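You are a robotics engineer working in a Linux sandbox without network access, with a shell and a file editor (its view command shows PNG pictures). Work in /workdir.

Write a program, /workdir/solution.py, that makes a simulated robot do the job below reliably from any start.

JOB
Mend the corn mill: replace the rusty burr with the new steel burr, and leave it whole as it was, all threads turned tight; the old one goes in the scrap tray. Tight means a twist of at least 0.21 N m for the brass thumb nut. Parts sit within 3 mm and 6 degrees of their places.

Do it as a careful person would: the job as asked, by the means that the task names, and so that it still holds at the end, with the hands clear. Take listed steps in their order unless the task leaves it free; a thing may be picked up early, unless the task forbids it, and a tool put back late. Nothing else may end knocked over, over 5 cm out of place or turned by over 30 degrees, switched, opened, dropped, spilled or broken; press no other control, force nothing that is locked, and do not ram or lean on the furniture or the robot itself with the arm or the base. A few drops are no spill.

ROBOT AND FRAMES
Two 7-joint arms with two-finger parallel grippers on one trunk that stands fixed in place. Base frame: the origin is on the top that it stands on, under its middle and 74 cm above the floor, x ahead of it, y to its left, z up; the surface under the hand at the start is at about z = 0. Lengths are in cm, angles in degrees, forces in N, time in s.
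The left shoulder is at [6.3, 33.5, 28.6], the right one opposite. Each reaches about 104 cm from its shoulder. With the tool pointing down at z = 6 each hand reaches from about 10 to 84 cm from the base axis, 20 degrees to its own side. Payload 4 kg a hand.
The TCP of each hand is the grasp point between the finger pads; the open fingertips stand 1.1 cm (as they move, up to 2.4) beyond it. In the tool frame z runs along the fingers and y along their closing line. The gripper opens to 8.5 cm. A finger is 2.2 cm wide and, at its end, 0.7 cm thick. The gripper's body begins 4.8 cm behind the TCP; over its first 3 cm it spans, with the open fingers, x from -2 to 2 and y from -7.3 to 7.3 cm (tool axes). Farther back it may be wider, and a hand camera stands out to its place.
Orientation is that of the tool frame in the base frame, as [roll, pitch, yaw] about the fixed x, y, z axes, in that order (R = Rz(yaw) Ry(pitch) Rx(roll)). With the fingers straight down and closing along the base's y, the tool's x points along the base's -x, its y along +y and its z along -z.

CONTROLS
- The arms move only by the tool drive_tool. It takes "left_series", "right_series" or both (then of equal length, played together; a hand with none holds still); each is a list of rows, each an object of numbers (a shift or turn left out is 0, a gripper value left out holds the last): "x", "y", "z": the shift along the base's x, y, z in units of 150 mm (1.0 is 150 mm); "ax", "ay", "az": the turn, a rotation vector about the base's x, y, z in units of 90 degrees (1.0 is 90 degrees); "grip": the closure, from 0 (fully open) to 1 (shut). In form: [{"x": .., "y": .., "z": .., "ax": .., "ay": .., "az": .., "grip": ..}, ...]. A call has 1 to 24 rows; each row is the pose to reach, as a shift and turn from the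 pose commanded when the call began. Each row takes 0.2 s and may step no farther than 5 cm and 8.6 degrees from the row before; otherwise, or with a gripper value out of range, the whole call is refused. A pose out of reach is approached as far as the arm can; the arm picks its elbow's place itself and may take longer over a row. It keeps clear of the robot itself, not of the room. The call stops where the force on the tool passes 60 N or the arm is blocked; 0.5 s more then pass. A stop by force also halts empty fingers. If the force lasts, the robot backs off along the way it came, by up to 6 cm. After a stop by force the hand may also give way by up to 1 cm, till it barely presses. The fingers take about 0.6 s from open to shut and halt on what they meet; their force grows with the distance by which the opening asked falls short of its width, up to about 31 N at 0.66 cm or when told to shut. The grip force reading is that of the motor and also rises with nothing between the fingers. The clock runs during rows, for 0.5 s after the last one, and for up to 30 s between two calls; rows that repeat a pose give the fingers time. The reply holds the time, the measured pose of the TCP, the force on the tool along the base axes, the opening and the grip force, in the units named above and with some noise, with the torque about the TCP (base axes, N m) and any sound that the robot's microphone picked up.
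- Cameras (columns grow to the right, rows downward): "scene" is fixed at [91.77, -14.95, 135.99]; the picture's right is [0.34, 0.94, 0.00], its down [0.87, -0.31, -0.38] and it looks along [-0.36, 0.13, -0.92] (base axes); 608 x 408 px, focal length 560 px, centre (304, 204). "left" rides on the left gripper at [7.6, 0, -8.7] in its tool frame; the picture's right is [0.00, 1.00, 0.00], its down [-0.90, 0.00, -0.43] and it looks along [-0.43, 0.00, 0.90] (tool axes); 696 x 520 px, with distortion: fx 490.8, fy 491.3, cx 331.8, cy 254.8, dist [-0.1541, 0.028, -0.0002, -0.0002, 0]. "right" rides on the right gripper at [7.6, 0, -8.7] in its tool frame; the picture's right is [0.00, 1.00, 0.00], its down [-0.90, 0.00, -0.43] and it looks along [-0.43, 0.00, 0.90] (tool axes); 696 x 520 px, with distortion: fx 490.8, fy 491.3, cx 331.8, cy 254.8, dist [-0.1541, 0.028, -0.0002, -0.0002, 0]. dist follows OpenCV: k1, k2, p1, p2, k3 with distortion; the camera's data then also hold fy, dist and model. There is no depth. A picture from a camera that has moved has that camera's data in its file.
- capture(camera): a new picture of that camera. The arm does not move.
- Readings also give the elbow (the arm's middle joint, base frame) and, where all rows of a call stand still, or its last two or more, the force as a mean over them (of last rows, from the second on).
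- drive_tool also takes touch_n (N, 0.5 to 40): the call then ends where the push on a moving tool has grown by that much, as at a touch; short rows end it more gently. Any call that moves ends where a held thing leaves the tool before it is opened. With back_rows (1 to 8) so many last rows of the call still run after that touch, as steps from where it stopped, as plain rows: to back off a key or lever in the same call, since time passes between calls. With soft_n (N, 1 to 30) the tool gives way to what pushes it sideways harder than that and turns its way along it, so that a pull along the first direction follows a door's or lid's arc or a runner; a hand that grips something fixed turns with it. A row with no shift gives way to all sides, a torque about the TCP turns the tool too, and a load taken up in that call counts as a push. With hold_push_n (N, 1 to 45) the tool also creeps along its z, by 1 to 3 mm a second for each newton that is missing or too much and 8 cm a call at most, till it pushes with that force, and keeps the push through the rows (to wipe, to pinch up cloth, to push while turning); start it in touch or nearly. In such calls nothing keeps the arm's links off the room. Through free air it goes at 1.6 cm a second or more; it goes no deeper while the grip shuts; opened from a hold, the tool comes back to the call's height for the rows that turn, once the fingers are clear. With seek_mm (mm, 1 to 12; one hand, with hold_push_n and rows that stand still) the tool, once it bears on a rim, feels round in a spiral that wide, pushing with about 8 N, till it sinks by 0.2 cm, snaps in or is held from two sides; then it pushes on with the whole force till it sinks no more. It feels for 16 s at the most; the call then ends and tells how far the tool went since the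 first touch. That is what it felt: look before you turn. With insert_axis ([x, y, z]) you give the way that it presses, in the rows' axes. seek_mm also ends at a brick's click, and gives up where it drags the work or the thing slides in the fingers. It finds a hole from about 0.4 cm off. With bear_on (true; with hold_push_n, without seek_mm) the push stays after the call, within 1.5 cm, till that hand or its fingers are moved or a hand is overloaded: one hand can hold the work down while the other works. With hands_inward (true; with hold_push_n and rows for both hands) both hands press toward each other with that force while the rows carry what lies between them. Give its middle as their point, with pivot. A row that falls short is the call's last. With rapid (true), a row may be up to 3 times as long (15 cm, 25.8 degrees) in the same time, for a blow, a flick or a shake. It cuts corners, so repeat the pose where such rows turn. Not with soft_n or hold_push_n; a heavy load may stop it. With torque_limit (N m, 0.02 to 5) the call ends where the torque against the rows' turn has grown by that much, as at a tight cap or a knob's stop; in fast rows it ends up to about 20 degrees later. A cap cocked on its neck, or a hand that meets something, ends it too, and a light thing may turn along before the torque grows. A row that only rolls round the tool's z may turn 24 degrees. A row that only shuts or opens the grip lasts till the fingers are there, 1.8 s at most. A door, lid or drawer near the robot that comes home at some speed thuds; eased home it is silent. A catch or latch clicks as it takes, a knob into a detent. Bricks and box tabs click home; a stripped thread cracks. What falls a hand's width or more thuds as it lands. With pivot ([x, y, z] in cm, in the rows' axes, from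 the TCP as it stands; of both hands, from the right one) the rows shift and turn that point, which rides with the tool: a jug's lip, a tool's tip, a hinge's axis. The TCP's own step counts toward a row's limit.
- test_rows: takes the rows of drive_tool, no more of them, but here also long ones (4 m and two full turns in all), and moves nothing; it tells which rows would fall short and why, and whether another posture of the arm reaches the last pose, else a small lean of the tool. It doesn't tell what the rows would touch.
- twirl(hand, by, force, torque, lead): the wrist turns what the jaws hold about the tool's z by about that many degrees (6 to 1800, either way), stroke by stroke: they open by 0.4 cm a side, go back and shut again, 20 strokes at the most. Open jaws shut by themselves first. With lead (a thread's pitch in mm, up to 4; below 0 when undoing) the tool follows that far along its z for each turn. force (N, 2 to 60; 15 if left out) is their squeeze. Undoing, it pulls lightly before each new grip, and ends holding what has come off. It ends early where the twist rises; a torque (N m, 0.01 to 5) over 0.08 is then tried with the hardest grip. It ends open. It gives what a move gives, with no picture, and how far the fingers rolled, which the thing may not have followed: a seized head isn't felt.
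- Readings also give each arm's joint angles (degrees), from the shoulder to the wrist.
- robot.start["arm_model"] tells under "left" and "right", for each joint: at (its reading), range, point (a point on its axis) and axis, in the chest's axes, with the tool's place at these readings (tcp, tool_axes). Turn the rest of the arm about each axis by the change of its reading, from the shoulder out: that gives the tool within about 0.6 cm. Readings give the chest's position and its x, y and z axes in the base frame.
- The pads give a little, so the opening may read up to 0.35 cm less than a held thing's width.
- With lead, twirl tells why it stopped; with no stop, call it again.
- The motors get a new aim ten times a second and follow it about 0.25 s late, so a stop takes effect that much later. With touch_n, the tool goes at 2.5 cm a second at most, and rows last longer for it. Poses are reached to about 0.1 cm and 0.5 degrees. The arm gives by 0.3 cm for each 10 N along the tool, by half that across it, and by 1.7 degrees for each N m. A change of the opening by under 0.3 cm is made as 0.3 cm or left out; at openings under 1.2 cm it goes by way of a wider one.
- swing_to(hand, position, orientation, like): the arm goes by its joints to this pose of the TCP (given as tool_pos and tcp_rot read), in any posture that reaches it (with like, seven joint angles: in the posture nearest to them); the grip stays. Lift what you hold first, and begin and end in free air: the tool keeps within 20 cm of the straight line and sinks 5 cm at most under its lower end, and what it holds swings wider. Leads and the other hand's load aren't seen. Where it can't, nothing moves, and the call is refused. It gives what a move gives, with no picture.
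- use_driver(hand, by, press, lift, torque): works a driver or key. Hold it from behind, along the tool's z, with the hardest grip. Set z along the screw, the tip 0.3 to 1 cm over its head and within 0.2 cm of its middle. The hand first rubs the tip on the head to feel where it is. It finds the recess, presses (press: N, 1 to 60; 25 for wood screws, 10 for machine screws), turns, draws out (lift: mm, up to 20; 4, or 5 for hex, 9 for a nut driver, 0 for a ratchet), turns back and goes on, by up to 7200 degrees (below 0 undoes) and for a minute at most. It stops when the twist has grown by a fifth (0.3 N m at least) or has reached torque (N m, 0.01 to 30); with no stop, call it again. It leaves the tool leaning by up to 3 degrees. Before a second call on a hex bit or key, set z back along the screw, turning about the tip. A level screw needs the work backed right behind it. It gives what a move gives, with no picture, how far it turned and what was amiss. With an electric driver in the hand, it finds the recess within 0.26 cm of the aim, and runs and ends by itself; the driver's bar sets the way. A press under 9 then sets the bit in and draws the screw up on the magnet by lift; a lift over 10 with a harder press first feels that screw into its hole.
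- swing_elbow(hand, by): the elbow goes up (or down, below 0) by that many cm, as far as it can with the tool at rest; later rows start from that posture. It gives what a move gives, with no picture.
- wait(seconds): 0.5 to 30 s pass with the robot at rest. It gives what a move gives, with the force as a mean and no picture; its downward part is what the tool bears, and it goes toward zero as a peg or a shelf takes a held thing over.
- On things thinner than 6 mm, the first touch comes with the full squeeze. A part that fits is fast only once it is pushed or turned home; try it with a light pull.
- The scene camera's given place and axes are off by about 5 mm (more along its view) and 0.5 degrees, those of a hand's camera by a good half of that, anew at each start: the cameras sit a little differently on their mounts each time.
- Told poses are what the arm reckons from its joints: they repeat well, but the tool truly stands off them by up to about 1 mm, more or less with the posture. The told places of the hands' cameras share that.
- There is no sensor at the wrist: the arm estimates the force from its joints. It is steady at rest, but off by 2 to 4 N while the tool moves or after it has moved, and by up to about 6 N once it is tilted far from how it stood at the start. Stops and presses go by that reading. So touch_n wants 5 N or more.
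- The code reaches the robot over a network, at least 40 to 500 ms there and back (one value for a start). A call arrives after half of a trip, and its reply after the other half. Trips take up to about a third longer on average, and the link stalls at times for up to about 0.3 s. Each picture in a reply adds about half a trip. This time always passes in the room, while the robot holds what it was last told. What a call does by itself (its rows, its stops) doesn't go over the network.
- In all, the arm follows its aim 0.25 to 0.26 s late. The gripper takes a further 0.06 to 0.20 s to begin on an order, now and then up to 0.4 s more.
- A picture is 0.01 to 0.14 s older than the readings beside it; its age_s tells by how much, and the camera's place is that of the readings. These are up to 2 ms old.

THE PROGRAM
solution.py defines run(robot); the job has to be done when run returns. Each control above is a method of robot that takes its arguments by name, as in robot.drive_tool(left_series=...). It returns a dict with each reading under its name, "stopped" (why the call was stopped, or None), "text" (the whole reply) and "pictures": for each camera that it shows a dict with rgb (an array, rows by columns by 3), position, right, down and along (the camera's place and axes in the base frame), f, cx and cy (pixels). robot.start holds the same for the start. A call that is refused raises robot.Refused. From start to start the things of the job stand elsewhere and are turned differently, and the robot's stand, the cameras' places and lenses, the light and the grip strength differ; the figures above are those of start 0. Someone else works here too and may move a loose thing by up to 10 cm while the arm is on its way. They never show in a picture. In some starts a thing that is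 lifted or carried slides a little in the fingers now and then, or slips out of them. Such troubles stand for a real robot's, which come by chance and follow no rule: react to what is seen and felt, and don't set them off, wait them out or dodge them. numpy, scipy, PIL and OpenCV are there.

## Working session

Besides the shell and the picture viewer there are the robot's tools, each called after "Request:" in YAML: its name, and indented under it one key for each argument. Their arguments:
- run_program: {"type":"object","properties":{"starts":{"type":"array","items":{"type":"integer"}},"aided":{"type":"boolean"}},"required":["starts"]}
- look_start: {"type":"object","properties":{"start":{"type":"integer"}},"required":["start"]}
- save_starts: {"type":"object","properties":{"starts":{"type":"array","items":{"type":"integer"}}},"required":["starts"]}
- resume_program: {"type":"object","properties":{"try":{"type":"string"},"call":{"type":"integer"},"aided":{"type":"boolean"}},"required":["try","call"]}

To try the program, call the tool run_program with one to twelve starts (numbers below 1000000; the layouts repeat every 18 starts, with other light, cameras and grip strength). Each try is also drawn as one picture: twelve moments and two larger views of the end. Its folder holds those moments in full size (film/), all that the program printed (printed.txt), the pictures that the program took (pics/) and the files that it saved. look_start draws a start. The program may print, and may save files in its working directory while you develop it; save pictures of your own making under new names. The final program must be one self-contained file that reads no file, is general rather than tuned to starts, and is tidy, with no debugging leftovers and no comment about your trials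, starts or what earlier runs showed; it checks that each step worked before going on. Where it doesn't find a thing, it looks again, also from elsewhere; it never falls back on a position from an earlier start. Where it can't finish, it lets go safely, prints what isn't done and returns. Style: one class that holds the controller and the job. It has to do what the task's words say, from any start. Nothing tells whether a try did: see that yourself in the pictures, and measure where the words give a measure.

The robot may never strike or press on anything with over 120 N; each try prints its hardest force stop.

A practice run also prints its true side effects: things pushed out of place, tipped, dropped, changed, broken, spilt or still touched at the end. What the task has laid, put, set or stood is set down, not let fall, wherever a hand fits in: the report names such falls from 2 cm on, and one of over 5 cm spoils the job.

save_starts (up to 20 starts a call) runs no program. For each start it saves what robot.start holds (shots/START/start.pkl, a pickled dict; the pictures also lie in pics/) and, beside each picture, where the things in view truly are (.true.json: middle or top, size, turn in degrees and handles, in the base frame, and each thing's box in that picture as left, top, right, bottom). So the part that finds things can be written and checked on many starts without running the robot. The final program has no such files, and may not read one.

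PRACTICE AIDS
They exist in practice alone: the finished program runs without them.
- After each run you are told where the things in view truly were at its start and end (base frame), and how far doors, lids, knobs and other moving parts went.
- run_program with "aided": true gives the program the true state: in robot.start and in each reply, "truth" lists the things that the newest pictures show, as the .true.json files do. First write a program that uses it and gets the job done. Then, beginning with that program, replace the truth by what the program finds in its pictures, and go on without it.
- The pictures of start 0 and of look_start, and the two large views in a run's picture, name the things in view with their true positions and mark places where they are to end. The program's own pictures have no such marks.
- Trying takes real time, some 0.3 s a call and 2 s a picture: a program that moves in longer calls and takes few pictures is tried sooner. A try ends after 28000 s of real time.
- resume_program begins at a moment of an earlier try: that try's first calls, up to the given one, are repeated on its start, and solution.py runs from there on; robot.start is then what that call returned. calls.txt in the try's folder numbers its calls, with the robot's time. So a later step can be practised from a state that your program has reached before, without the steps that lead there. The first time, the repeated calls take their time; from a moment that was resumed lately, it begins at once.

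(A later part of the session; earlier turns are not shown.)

```bash
cd /workdir && sed -n 1250,1612p solution.py
```

```text
    def nut_is_shut_in(self):
        """Whether the nut has fallen to where the hopper has to be moved for it."""
        hopper, nut = self.where('hopper'), self.where('nut')
        if self.in_hopper(nut):
            return self.on_spindle(hopper) or self.fishings > 1
        under_mill = self.on_spindle(hopper) and nut.p[2] < 5 and np.linalg.norm(nut.p - self.at['mill'].p) < 15
        return under_mill and self.pinch_for('nut')[0] == np.inf

    def free_nut(self):
        """Get at a nut that is shut in: the crank and the hopper go to new places on the top."""
        self.make_room()
        for name in ('crank', 'hopper'):
            self.attempt(self.lay_aside, name)
        self.fishings = 0
        hopper = self.at['hopper']
        if not self.note('nut', nut_in([self.look_down_on(hopper.p + 4 * UP)], hopper)):
            self.mislay('nut')

    def set_right(self, name):
        """See to it that a part stands upright with room round it; it is rocked by a quarter turn at a time."""
        if name == 'nut' and not self.held and self.nut_is_shut_in():
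            self.free_nut()
        for tries in range(5):
            if not self.awkward(name):
                return
            if tries > 1:
                self.shun(name, self.at[name].p)
            if not self.held:
                self.pinch_as_it_lies(name)
            self.carry_aside(name, bother=self.rocking_left)
            self.put_down_loosely()
        raise RuntimeError(f'the {name} will not stand')

    def refitting(self, pose):
        """The cost of putting the hopper back just as it was, once it is taken with a pose."""
        seat, grip = self.seat_of('hopper'), GRIPS['hopper']
        there = grasp_of(grip, seat, pose[3] + seat.yaw - self.at['hopper'].yaw)
        return min([25.0] + [cost for cost, _ in self.ranked([there], grip.opening + 1, self.posts(seat.p))])

    def take(self, name):
        self.set_right(name)
        if self.held:
            return
        grip = GRIPS[name]
        self.reach_for(name, grip, grasps(grip, self.at[name]), bother=self.refitting if name == 'hopper' else None)
        self.pinch(name)
        self.held, self.hold = name, self.in_hand(self.at[name])
        self.hold.p[1] = 0.0
        if not self.gauge():
            self.lose_hold()
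            raise RuntimeError(f'the {name} does not sit right in the fingers')
        del self.at[name]
        self.lift()

    def carry(self, p, yaws, height, bother=None):
        """Bring the held part to a height over a place, turned as suits the arm best; returns its yaw."""
        return self.held_yaw(self.travel([self.holding(p, yaw) for yaw in yaws], height, p, bother=bother))

    def carry_aside(self, name, bother=None):
        spot = self.spot_for(name)
        return self.carry(spot.p, [spot.yaw] if name == 'crank' else range(0, 360, 15), 3.5, bother)

    def lower(self, floor):
        """Let the held part down till it is borne; tells whether that was at the height expected."""
        for _ in range(3):
            before = self.held_at().p[2]
            borne = not self.move(raised(self.aim, floor - 0.4 - before), step=0.6, touch_n=7)
            self.gauge()
            if self.held_at().p[2] < floor + (0.45 if borne else 0.15):
                return True
            if self.held_at().p[2] > before - 0.2:
                break
        return False

    def let_go(self, p):
        """Open on a part that stands at a place, draw back and see that it has stayed."""
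        name, self.held = self.held, None
        self.at[name] = placing(p, self.held_at().yaw)
        self.jaws(self.grip.opening)
        self.move(raised(self.aim, 7))
        return self.confirm(name, 1.5)

    def set_down(self, p, yaw):
        self.gauge()
        self.move(self.holding(p + 3 * UP, yaw))
        if not self.lower(p[2]):
            return False
        self.let_go(p)
        return True

    def ease_on(self, seat, yaw):
        """Slide the held part down the spindle, feeling for the bore and then for the flats where it sticks."""
        if self.lower(seat):
            return True
        self.call('drive_tool', **self.series([self.aim] * 3), hold_push_n=10, seek_mm=2.5, insert_axis=[0, 0, -1])
        self.aim = self.measured()
        if self.lower(seat):
            return True
        for spin in (7, -7, 14, -14, 21, -21) if self.held in ('steel burr', 'crank') else ():
            p = self.held_at().p + 0.3 * UP
            self.move(raised(self.aim, 0.3), self.holding(p, yaw + spin))
            if self.lower(seat):
                return True
        return False

    # ------------------------------------------------------------ the job

    def outlooks(self):
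        """Views of the top, each with the place and the reach to search: the scene camera's first, then the hands'."""
        ahead = placing((45, 0, 0))
        yield view_of(self.robot.start['pictures']['scene']), ahead, 55
        for hand in SIDES:
            self.use(hand)
        yield self.look_at_scene(), ahead, 55
        for hand, side in SIDES.items():
            self.use(hand)
            for azimuth in (-20, 25, 65):
                p = self.shoulder * [1, 1, 0] + 48 * unit(-side * azimuth)
                self.swing_over(p)
                yield self.look(), placing(p), 35

    def find_mill(self):
        """Find the mill and the leaflet, and choose the arm that reaches the one without passing over the other."""
        for further_look, (view, guess, reach) in enumerate(self.outlooks()):
            if self.sight('mill', view, guess, reach):
                self.first_sight = view, self.at['mill'].p
            if 'mill' in self.at and (self.sight('leaflet', view, self.at['mill'], 45) or further_look):
                break
        else:
            raise RuntimeError('the mill is nowhere to be seen')
        mill = self.at['mill']

        def hindrance(hand):
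            arm = np.linspace([6.3, 33.5 * SIDES[hand], 0], mill.p, 20)
            blocked = 'leaflet' in self.at and beside(arm, spread_out(POSTS['leaflet'], self.at['leaflet'])).min() < 3
            return abs(np.linalg.norm(arm[0] - mill.p) - 50) + 20 * blocked

        self.use(min(SIDES, key=hindrance))

    def measure_mill(self):
        """Measure the mill from several sides, which also tells how the hand's camera really sits, and take stock."""
        self.mount, rough = np.zeros(6), self.at['mill']
        self.regroup()
        views = [self.look()]
        if not self.sight('mill', views[0], rough, 5):
            raise RuntimeError('the hand does not see the mill')
        mill = self.at['mill']
        over = pose_of(mill.p + 27 * UP, self.outward(mill.p))
        self.move(over)
        low = raised(over, SEATS['nut'] + GRIPS['nut'].height - 27)
        spans = [way * next((a for a in (150, 125, 100, 75) if self.reachable([low, raised(low, 0, way * a)])), 50)
                 for way in (-1, 1)]
        self.stroke = over[3] + np.array(spans)
        for height, spin in ((0, spans[1] * 2 / 3), (0, 0), (-3, spans[0] / 2), (-3, spans[0])):
            self.move(raised(over, height, spin))
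            views.append(self.look())
        fit = survey(views, SHAPES['mill'], mill)
        if not plausible(fit):
            raise RuntimeError('the views of the mill do not agree')
        self.mount, self.at['mill'] = fit.x[6:], placing(fit.p * [1, 1, 0], fit.yaw)
        mill, views = self.at['mill'], [remounted(view, self.mount) for view in views]
        first_view, first_place = self.first_sight
        first_view = remounted(first_view, np.pad((mill.p - first_place) @ first_view.R, (0, 3)))
        for name in ('nut', 'crank', 'hopper', 'rusty burr'):
            self.at[name] = self.seat_of(name)
        for name in ('tray', 'steel burr'):
            if not self.sight(name, views[0], mill, 45):
                self.sight(name, first_view, mill, 45)
        self.note('leaflet', search([first_view, *views], SHAPES['leaflet'], mill, [45, 45, 0, 0, 0, 180]))
        self.map_table(views)

    def make_room(self):
        """Choose where the parts are laid aside, with more looks at the top if too little of it is known."""
        mill = self.at['mill']
        for name in ('tray', 'steel burr'):
            self.where(name)
        for side in (180, 60, 0, 120):
            for names in (('nut', 'hopper', 'crank'), ('hopper', 'crank', 'nut')):
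                self.spots = {}
                if all(self.works(self.spot_for, name) for name in names):
                    return
            self.map_table([self.look_down_on(mill.p + 20 * unit(mill.yaw + side))])
        raise RuntimeError('the top is too full')

    def reach_for_nut(self, azimuth):
        grip = GRIPS['nut']
        self.reach_for('nut', grip, [grasp_of(grip, self.where('nut'), azimuth)])

    def turn_nut(self, start, end, **feel):
        """One stroke of the wrist that follows the thread; the fingers first go back to its start."""
        level = pose_of([*self.at['mill'].p[:2], self.aim[2]], self.aim[3])
        if abs(self.aim[3] - start) > 5:
            self.jaws(3.9)
        if np.any(level != self.aim):
            self.move(level)
        if abs(self.aim[3] - start) > 5:
            self.move(raised(level, 0, start - level[3]), spin=23.5)
        self.pinch('nut')
        return self.move(raised(self.aim, LEAD * (end - start) / 360, end - start), spin=20, **feel)

    def undo_nut(self):
        """Turn the nut up its thread till a light pull lifts it off."""
        if self.held or not self.on_spindle(self.where('nut')):
            return
        grip = GRIPS['nut']
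        self.reach_for_nut(self.stroke[0])
        while self.aim[2] - grip.height < THREAD_START + 0.7:
            self.turn_nut(*self.stroke)
            level = self.aim
            if level[2] - grip.height > THREAD_START + 0.08:
                if self.move(raised(level, 0.7), step=0.25, touch_n=7):
                    self.held, self.hold = 'nut', self.in_hand(placing(self.aim[:3] - grip.height * UP))
                    del self.at['nut']
                    return
                self.move(level)
        raise RuntimeError('the nut does not come off')

    def lay_aside(self, name):
        self.set_right(name)
        if not self.held and self.at_its_spot(name):
            return
        self.take(name)
        spot = self.spot_for(name)
        if not self.set_down(spot.p, self.carry_aside(name)):
            self.shun(name, spot.p)
            raise RuntimeError(f'something lies where the {name} was to go')

    def scrap(self):
        """Lay the rusty burr in the middle of the tray."""
        name = 'rusty burr'
        self.where('tray')
        if not self.held and self.floor_under(self.where(name).p) == TRAY_FLOOR:
            return
        self.take(name)
        yaw = self.carry(self.at['tray'].p + TRAY_FLOOR * UP, range(0, 360, 10), 8)
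        self.move(self.holding(self.confirm('tray', 2).p + 3.9 * UP, yaw), step=1.0)
        if not self.set_down(self.confirm('tray', 2).p + TRAY_FLOOR * UP, yaw):
            raise RuntimeError('the burr did not reach the floor of the tray')
        if self.floor_under(self.at[name].p) != TRAY_FLOOR:
            raise RuntimeError('the burr is not in the tray')

    def seated(self, name, seat):
        at = self.where(name)
        askew = abs(wrap(at.yaw - self.at['mill'].yaw, SHAPES[name].period)) if name in ('crank', 'hopper') else 0
        return self.on_spindle(at) and at.p[2] < seat + 0.35 and askew < 5

    def install(self, name):
        """Put a part on the spindle, turned as it was; the nut comes to rest on the start of its thread."""
        mill, period = self.at['mill'], SHAPES[name].period
        seat = THREAD_START if name == 'nut' else SEATS[name]
        if not self.held and self.seated(name, seat):
            return
        if self.held and abs(self.holding(mill.p, 0)[4]) < self.grip.lean / 2:
            self.lay_aside(name)
        self.take(name)
        yaw = self.carry(mill.p + seat * UP, mill.yaw + np.arange(0, 360, period or 15), SPINDLE_TOP + 1.5 - seat,
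                         bother=lambda pose: (name == 'hopper') * abs(wrap(self.held_yaw(pose) - mill.yaw)) / 12)
        for height in (0.9, 0.5):
            self.gauge()
            self.move(self.holding(mill.p + (SPINDLE_TOP + height) * UP, yaw), step=1.0)
        if not self.ease_on(seat, yaw):
            raise RuntimeError(f'the {name} does not go down the spindle')
        if name == 'crank':
            self.move(self.holding(self.held_at().p, mill.yaw + CRANK_DRAG))
        self.let_go(mill.p + seat * UP)
        self.spots.pop(name, None)
        if not self.seated(name, seat):
            raise RuntimeError(f'the {name} does not sit on its seat')

    def run_nut_down(self):
        """Turn the nut on in long strokes, stopping well short of its seat."""
        span = self.stroke[1] - self.stroke[0]
        self.set_right('nut')
        for name in ('hopper', 'crank') if not self.held else ():       # in case they came off to free the nut
            self.attempt(self.install, name)
        self.install('nut')
        self.reach_for_nut(self.stroke[1])
        while self.run_down + span < 360 * (THREAD_START - SEATS['nut'] - 0.05) / LEAD:
            self.run_down += span
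            if not self.turn_nut(*self.stroke[::-1], torque_limit=0.45):
                break
        self.at['nut'] = placing(self.aim[:3] - GRIPS['nut'].height * UP)
        self.jaws(GRIPS['nut'].opening)
        self.move(raised(self.aim, 7))

    def tighten_nut(self):
        """Twirl the nut till it bears the twist twice over."""
        self.reach_for_nut(self.stroke @ [0.3, 0.7])
        tight = 0
        for twist in TWISTS:
            reply = self.call('twirl', hand=self.hand, by=540, force=20, torque=twist, lead=10 * LEAD)
            self.take_bearings()
            tight = tight + 1 if 'torque asked' in (reply['stopped'] or '') else 0
            if tight == 2:
                break
        self.move(raised(self.aim, 7))
        if tight < 2 or self.confirm('nut', 1).p[2] > SEATS['nut']:
            raise RuntimeError('the nut is not tight on its seat')

    def inspect(self):
        """See that the old burr is still in the tray and the mill whole, and end with the hand high up."""
        self.mislaid.add('tray')
        self.where('tray')
        self.confirm('rusty burr', 11)
        self.scrap()
        mill = self.at['mill']
        if not plausible(refine([self.look_down_on(mill.p + 4 * UP)], SHAPES['mill'], mill, [0.2, 0.2, 0.1, 0, 0, 2])):
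            raise RuntimeError('the mill does not look whole')

    def recover(self):
        """Get the hand, with the part that it holds, clear of the work."""
        if self.held:
            self.spots.pop(self.held, None)
            self.lift()
        elif self.hand and self.aim[2] < 26:
            if self.read('grasp_force') > 5:
                self.jaws(self.read('gripper_width') + 1)
            self.move(raised(self.aim, 7))

    def give_up(self):
        """Set down what is held, and draw back."""
        for _ in range(4):
            if self.held:
                self.works(self.lay_aside, self.held)
                self.works(self.recover)

    def works(self, step, *arguments, **options):
        try:
            step(*arguments, **options)
        except (RuntimeError, self.robot.Refused) as trouble:
            print(f'Trouble: {trouble}')
            return False
        return True

    def attempt(self, *step):
        for _ in range(8):
            if self.works(*step):
                return
            self.works(self.recover)
        raise self.Stuck

    def run(self):
        steps = [('find the mill', self.find_mill), ('measure the mill', self.measure_mill),
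                 ('find room for the parts', self.make_room), ('undo the nut', self.undo_nut),
                 *((f'take the {name} off', self.lay_aside, name) for name in ('nut', 'crank', 'hopper')),
                 ('put the rusty burr in the tray', self.scrap),
                 *((f'fit the {name}', self.install, name) for name in ('steel burr', 'hopper', 'crank')),
                 ('screw the nut on', self.run_nut_down), ('tighten the nut', self.tighten_nut),
                 ('check the work', self.inspect)]
        for index, (_, *step) in enumerate(steps):
            try:
                self.attempt(*step)
            except self.Stuck:
                self.give_up()
                print('Not done: ' + ', '.join(title for title, *_ in steps[index:]) + '.')
                return
        print('The mill is mended.')


def run(robot):
    MillMender(robot).run()
```

Request:
run_program:
  starts: [306,307,308,309,310,311,312,313,314,315,316,317]

```text
start 306: the program ran to its end; ended at 517 s after 289 calls; force stops 0; side effects: none; picture: runs/033_start306/film.png
truly, at the start (base frame, cm): steel burr middle [43.7, 14.8, 1.1], turned 132.0 degrees; mill hopper middle [42.4, -2.8, 10.0], turned 45.0 degrees; mill crank middle [45.9, 0.7, 16.7], turned 45.0 degrees; brass thumb nut middle [42.4, -2.8, 16.5], turned 45.0 degrees; rusty burr middle [42.4, -2.8, 7.3], turned 45.0 degrees; scrap top [62.1, 19.4, 0.4], turned 50.0 degrees; leaflet middle [21.2, 18.6, 13.3], turned 36.0 degrees
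truly, at the end (base frame, cm): steel burr middle [42.4, -2.8, 7.3], turned 165.0 degrees; mill hopper middle [42.5, -2.8, 10.0], turned 45.0 degrees; mill crank middle [45.9, 0.6, 16.7], turned 44.0 degrees; brass thumb nut middle [42.4, -2.8, 16.5], turned -100.0 degrees; rusty burr middle [62.0, 19.4, 1.5], turned 30.0 degrees; scrap top [62.1, 19.4, 0.4], turned 50.0 degrees; leaflet middle [21.2, 18.6, 13.3], turned 36.0 degrees
Trouble: the steel burr has slipped out of the fingers
The mill is mended.

start 307: the program ran to its end; ended at 616 s after 346 calls; force stops 0; side effects: none; picture: runs/033_start307/film.png
truly, at the start (base frame, cm): steel burr middle [50.7, -37.2, 1.1], turned 46.0 degrees; mill hopper middle [43.0, -27.0, 10.0], turned 0.0 degrees; mill crank middle [47.9, -27.0, 16.7], turned 0.0 degrees; brass thumb nut middle [43.0, -27.0, 16.5], turned 0.0 degrees; rusty burr middle [43.0, -27.0, 7.3], turned 0.0 degrees; scrap top [69.5, -23.3, 0.4], turned -31.0 degrees; leaflet middle [46.1, 15.1, 13.3], turned 12.0 degrees
truly, at the end (base frame, cm): steel burr middle [43.0, -27.0, 7.3], turned 60.0 degrees; mill hopper middle [43.0, -27.0, 10.0], turned 120.0 degrees; mill crank middle [47.9, -27.1, 16.7], turned -2.0 degrees; brass thumb nut middle [43.0, -27.0, 16.5], turned -164.0 degrees; rusty burr middle [69.4, -23.2, 1.5], turned 0.0 degrees; scrap top [69.5, -23.3, 0.4], turned -31.0 degrees; scrap tray middle [69.5, -23.3, 1.3], turned -31.0 degrees
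Trouble: the hopper has slipped out of the fingers
Trouble: the steel burr has slipped out of the fingers
Trouble: the hopper has slipped out of the fingers
The mill is mended.

start 308: the program ran to its end; ended at 512 s after 284 calls; force stops 0; side effects: none; picture: runs/033_start308/film.png
truly, at the start (base frame, cm): steel burr middle [40.7, 13.4, 1.1], turned -77.0 degrees; mill hopper middle [49.5, 4.3, 10.0], turned 45.0 degrees; mill crank middle [53.0, 7.7, 16.7], turned 45.0 degrees; brass thumb nut middle [49.5, 4.3, 16.5], turned 45.0 degrees; rusty burr middle [49.5, 4.3, 7.3], turned 45.0 degrees; scrap top [68.2, 19.9, 0.4], turned 69.0 degrees; leaflet middle [21.5, 17.8, 13.3], turned 41.0 degrees
truly, at the end (base frame, cm): steel burr middle [49.5, 4.2, 7.3], turned -75.0 degrees; mill hopper middle [49.6, 4.2, 10.0], turned 45.0 degrees; mill crank middle [53.0, 7.6, 16.7], turned 43.0 degrees; brass thumb nut middle [49.5, 4.3, 16.5], turned -109.0 degrees; rusty burr middle [68.2, 19.7, 1.5], turned -40.0 degrees; scrap top [68.2, 19.9, 0.4], turned 69.0 degrees; leaflet middle [21.5, 17.8, 13.3], turned 41.0 degrees
The mill is mended.

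start 309: the program ran to its end; ended at 558 s after 282 calls; force stops 0; side effects: none; picture: runs/033_start309/film.png
truly, at the start (base frame, cm): steel burr middle [55.3, 2.9, 1.1], turned -92.0 degrees; mill hopper middle [42.4, -2.8, 10.0], turned 45.0 degrees; mill crank middle [45.9, 0.6, 16.7], turned 45.0 degrees; brass thumb nut middle [42.4, -2.8, 16.5], turned 45.0 degrees; rusty burr middle [42.4, -2.8, 7.3], turned 45.0 degrees; scrap top [67.4, 15.9, 0.4], turned 83.0 degrees; leaflet middle [25.2, 15.7, 13.3], turned 50.0 degrees
truly, at the end (base frame, cm): steel burr middle [42.4, -2.8, 7.3], turned -75.0 degrees; mill hopper middle [42.5, -2.8, 10.0], turned 45.0 degrees; mill crank middle [46.0, 0.5, 16.7], turned 43.0 degrees; brass thumb nut middle [42.4, -2.8, 16.5], turned 92.0 degrees; rusty burr middle [67.4, 15.8, 1.5], turned 100.0 degrees; scrap top [67.4, 15.9, 0.4], turned 83.0 degrees; leaflet middle [25.2, 15.7, 13.3], turned 50.0 degrees
Trouble: the nut is not tight on its seat
The mill is mended.

start 310: the program ran to its end; ended at 469 s after 273 calls; force stops 0; side effects: none; picture: runs/033_start310/film.png
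truly, at the start (base frame, cm): steel burr middle [62.4, -12.4, 1.1], turned -3.0 degrees; mill hopper middle [53.0, -27.0, 10.0], turned 0.0 degrees; mill crank middle [57.9, -27.0, 16.7], turned 0.0 degrees; brass thumb nut middle [53.0, -27.0, 16.5], turned 0.0 degrees; rusty burr middle [53.0, -27.0, 7.3], turned 0.0 degrees; scrap top [77.7, -30.2, 0.4], turned 0.0 degrees
truly, at the end (base frame, cm): steel burr middle [53.0, -27.0, 7.3], turned -60.0 degrees; mill hopper middle [53.0, -27.0, 10.0], turned 0.0 degrees; mill crank middle [57.9, -27.1, 16.7], turned -2.0 degrees; brass thumb nut middle [53.0, -27.0, 16.5], turned 171.0 degrees; rusty burr middle [77.6, -30.1, 1.5], turned 20.0 degrees; scrap top [77.7, -30.2, 0.4], turned 0.0 degrees; leaflet middle [54.1, 15.4, 13.3], turned 12.0 degrees
Trouble: the steel burr has moved
The mill is mended.

start 311: the program ran to its end; ended at 549 s after 348 calls; force stops 0; side effects: none; picture: runs/033_start311/film.png
truly, at the start (base frame, cm): steel burr middle [53.5, -35.9, 1.1], turned -42.0 degrees; mill hopper middle [43.0, -27.0, 10.0], turned 0.0 degrees; mill crank middle [47.9, -27.0, 16.7], turned 0.0 degrees; brass thumb nut middle [43.0, -27.0, 16.5], turned 0.0 degrees; rusty burr middle [43.0, -27.0, 7.3], turned 0.0 degrees; scrap top [72.1, -18.8, 0.4], turned -19.0 degrees; leaflet middle [53.5, 5.4, 13.3], turned -12.0 degrees
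truly, at the end (base frame, cm): steel burr middle [43.0, -27.0, 7.3], turned -60.0 degrees; mill hopper middle [43.0, -27.1, 10.0], turned 0.0 degrees; mill crank middle [47.9, -27.1, 16.7], turned -1.0 degrees; brass thumb nut middle [43.0, -27.0, 16.5], turned -173.0 degrees; rusty burr middle [72.0, -18.9, 1.5], turned -10.0 degrees; scrap top [72.1, -18.8, 0.4], turned -19.0 degrees; leaflet middle [53.5, 5.4, 13.3], turned -12.0 degrees
Trouble: the crank has slipped out of the fingers
Trouble: the crank has slipped out of the fingers
The mill is mended.

start 312: the program ran to its end; ended at 487 s after 298 calls; force stops 0; side effects: none; picture: runs/033_start312/film.png
truly, at the start (base frame, cm): steel burr middle [67.1, -35.2, 1.1], turned -121.0 degrees; mill hopper middle [53.0, -27.0, 10.0], turned 0.0 degrees; mill crank middle [57.9, -27.0, 16.7], turned 0.0 degrees; brass thumb nut middle [53.0, -27.0, 16.5], turned 0.0 degrees; rusty burr middle [53.0, -27.0, 7.3], turned 0.0 degrees; scrap top [83.4, -18.6, 0.4], turned -30.0 degrees; leaflet middle [55.3, 10.6, 13.3], turned 19.0 degrees
truly, at the end (base frame, cm): steel burr middle [53.0, -27.0, 7.3], turned -120.0 degrees; mill hopper middle [53.0, -27.0, 10.0], turned 0.0 degrees; mill crank middle [57.9, -27.1, 16.7], turned -2.0 degrees; brass thumb nut middle [53.0, -27.0, 16.5], turned -163.0 degrees; rusty burr middle [83.3, -18.5, 1.5], turned -50.0 degrees; scrap top [83.5, -18.6, 0.4], turned -30.0 degrees; leaflet middle [55.3, 10.6, 13.3], turned 19.0 degrees
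Trouble: the hopper does not sit on its seat
The mill is mended.

start 313: the program ran to its end; ended at 419 s after 268 calls; force stops 0; side effects: none; picture: runs/033_start313/film.png
truly, at the start (base frame, cm): steel burr middle [58.7, -28.4, 1.1], turned -14.0 degrees; mill hopper middle [43.0, -27.0, 10.0], turned 0.0 degrees; mill crank middle [47.9, -27.0, 16.7], turned 0.0 degrees; brass thumb nut middle [43.0, -27.0, 16.5], turned 0.0 degrees; rusty burr middle [43.0, -27.0, 7.3], turned 0.0 degrees; scrap top [74.9, -29.9, 0.4], turned -37.0 degrees; leaflet middle [53.1, 7.0, 13.3], turned -14.0 degrees
truly, at the end (base frame, cm): steel burr middle [43.0, -27.0, 7.3], turned 0.0 degrees; mill hopper middle [43.0, -27.1, 10.0], turned 0.0 degrees; mill crank middle [47.9, -27.1, 16.7], turned -2.0 degrees; brass thumb nut middle [43.0, -27.0, 16.5], turned -163.0 degrees; rusty burr middle [74.7, -30.0, 1.5], turned -20.0 degrees; scrap top [74.9, -29.9, 0.4], turned -37.0 degrees; leaflet middle [53.1, 7.0, 13.3], turned -14.0 degrees
The mill is mended.

start 314: the program ran to its end; ended at 431 s after 261 calls; force stops 0; side effects: none; picture: runs/033_start314/film.png
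truly, at the start (base frame, cm): steel burr middle [54.2, -12.4, 1.1], turned -76.0 degrees; mill hopper middle [53.0, -27.0, 10.0], turned 0.0 degrees; mill crank middle [57.9, -27.0, 16.7], turned 0.0 degrees; brass thumb nut middle [53.0, -27.0, 16.5], turned 0.0 degrees; rusty burr middle [53.0, -27.0, 7.3], turned 0.0 degrees; scrap top [79.0, -22.0, 0.4], turned 10.0 degrees; leaflet middle [55.1, 6.2, 13.3], turned -6.0 degrees
truly, at the end (base frame, cm): steel burr middle [53.0, -27.1, 7.3], turned -120.0 degrees; mill hopper middle [53.0, -27.1, 10.0], turned 0.0 degrees; mill crank middle [57.9, -27.2, 16.7], turned -2.0 degrees; brass thumb nut middle [53.0, -27.0, 16.5], turned -165.0 degrees; rusty burr middle [78.9, -22.1, 1.5], turned -30.0 degrees; scrap top [79.0, -22.0, 0.4], turned 10.0 degrees; leaflet middle [55.1, 6.2, 13.3], turned -6.0 degrees
The mill is mended.

start 315: the program ran to its end; ended at 562 s after 284 calls; force stops 0; side effects: none; picture: runs/033_start315/film.png
truly, at the start (base frame, cm): steel burr middle [57.8, -27.8, 1.1], turned 33.0 degrees; mill hopper middle [43.0, -27.0, 10.0], turned 0.0 degrees; mill crank middle [47.9, -27.0, 16.7], turned 0.0 degrees; brass thumb nut middle [43.0, -27.0, 16.5], turned 0.0 degrees; rusty burr middle [43.0, -27.0, 7.3], turned 0.0 degrees; scrap top [73.1, -32.3, 0.4], turned 3.0 degrees; leaflet middle [45.5, 4.6, 13.3], turned -20.0 degrees
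truly, at the end (base frame, cm): steel burr middle [43.0, -27.0, 7.3], turned 60.0 degrees; mill hopper middle [43.0, -27.1, 10.0], turned 0.0 degrees; mill crank middle [47.9, -27.2, 16.7], turned -2.0 degrees; brass thumb nut middle [43.0, -27.0, 16.5], turned -162.0 degrees; rusty burr middle [73.0, -32.3, 1.5], turned -20.0 degrees; scrap top [73.1, -32.3, 0.4], turned 3.0 degrees; leaflet middle [45.5, 4.6, 13.3], turned -20.0 degrees
Trouble: the nut has slipped out of the fingers
The mill is mended.

start 316: the program ran to its end; ended at 514 s after 323 calls; force stops 0; side effects: none; picture: runs/033_start316/film.png
truly, at the start (base frame, cm): steel burr middle [26.2, -12.5, 1.1], turned -32.0 degrees; mill hopper middle [17.0, -17.0, 10.0], turned 90.0 degrees; mill crank middle [17.0, -12.1, 16.7], turned 90.0 degrees; brass thumb nut middle [17.0, -17.0, 16.5], turned 90.0 degrees; rusty burr middle [17.0, -17.0, 7.3], turned 90.0 degrees; scrap top [14.6, 9.8, 0.4], turned -79.0 degrees
truly, at the end (base frame, cm): steel burr middle [17.0, -17.0, 7.3], turned -150.0 degrees; mill hopper middle [17.0, -17.0, 10.0], turned 90.0 degrees; mill crank middle [17.1, -12.1, 16.7], turned 88.0 degrees; brass thumb nut middle [17.0, -17.0, 16.5], turned -115.0 degrees; rusty burr middle [14.6, 9.9, 1.5], turned 40.0 degrees; scrap top [14.6, 9.8, 0.4], turned -79.0 degrees; scrap tray middle [14.6, 9.8, 1.3], turned -79.0 degrees
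Trouble: the steel burr has moved
The mill is mended.

start 317: the program ran to its end; ended at 558 s after 269 calls; force stops 0; side effects: none; picture: runs/033_start317/film.png
truly, at the start (base frame, cm): steel burr middle [48.0, -36.3, 1.1], turned 92.0 degrees; mill hopper middle [43.0, -27.0, 10.0], turned 0.0 degrees; mill crank middle [47.9, -27.0, 16.7], turned 0.0 degrees; brass thumb nut middle [43.0, -27.0, 16.5], turned 0.0 degrees; rusty burr middle [43.0, -27.0, 7.3], turned 0.0 degrees; scrap top [70.1, -22.5, 0.4], turned 34.0 degrees; leaflet middle [49.8, 13.7, 13.3], turned 18.0 degrees
truly, at the end (base frame, cm): steel burr middle [43.0, -27.0, 7.3], turned 60.0 degrees; mill hopper middle [43.0, -27.0, 10.0], turned 0.0 degrees; mill crank middle [47.9, -27.2, 16.7], turned -2.0 degrees; brass thumb nut middle [43.0, -27.0, 16.5], turned -160.0 degrees; rusty burr middle [69.9, -22.5, 1.5], turned 0.0 degrees; scrap top [70.1, -22.5, 0.4], turned 34.0 degrees
The mill is mended.
```

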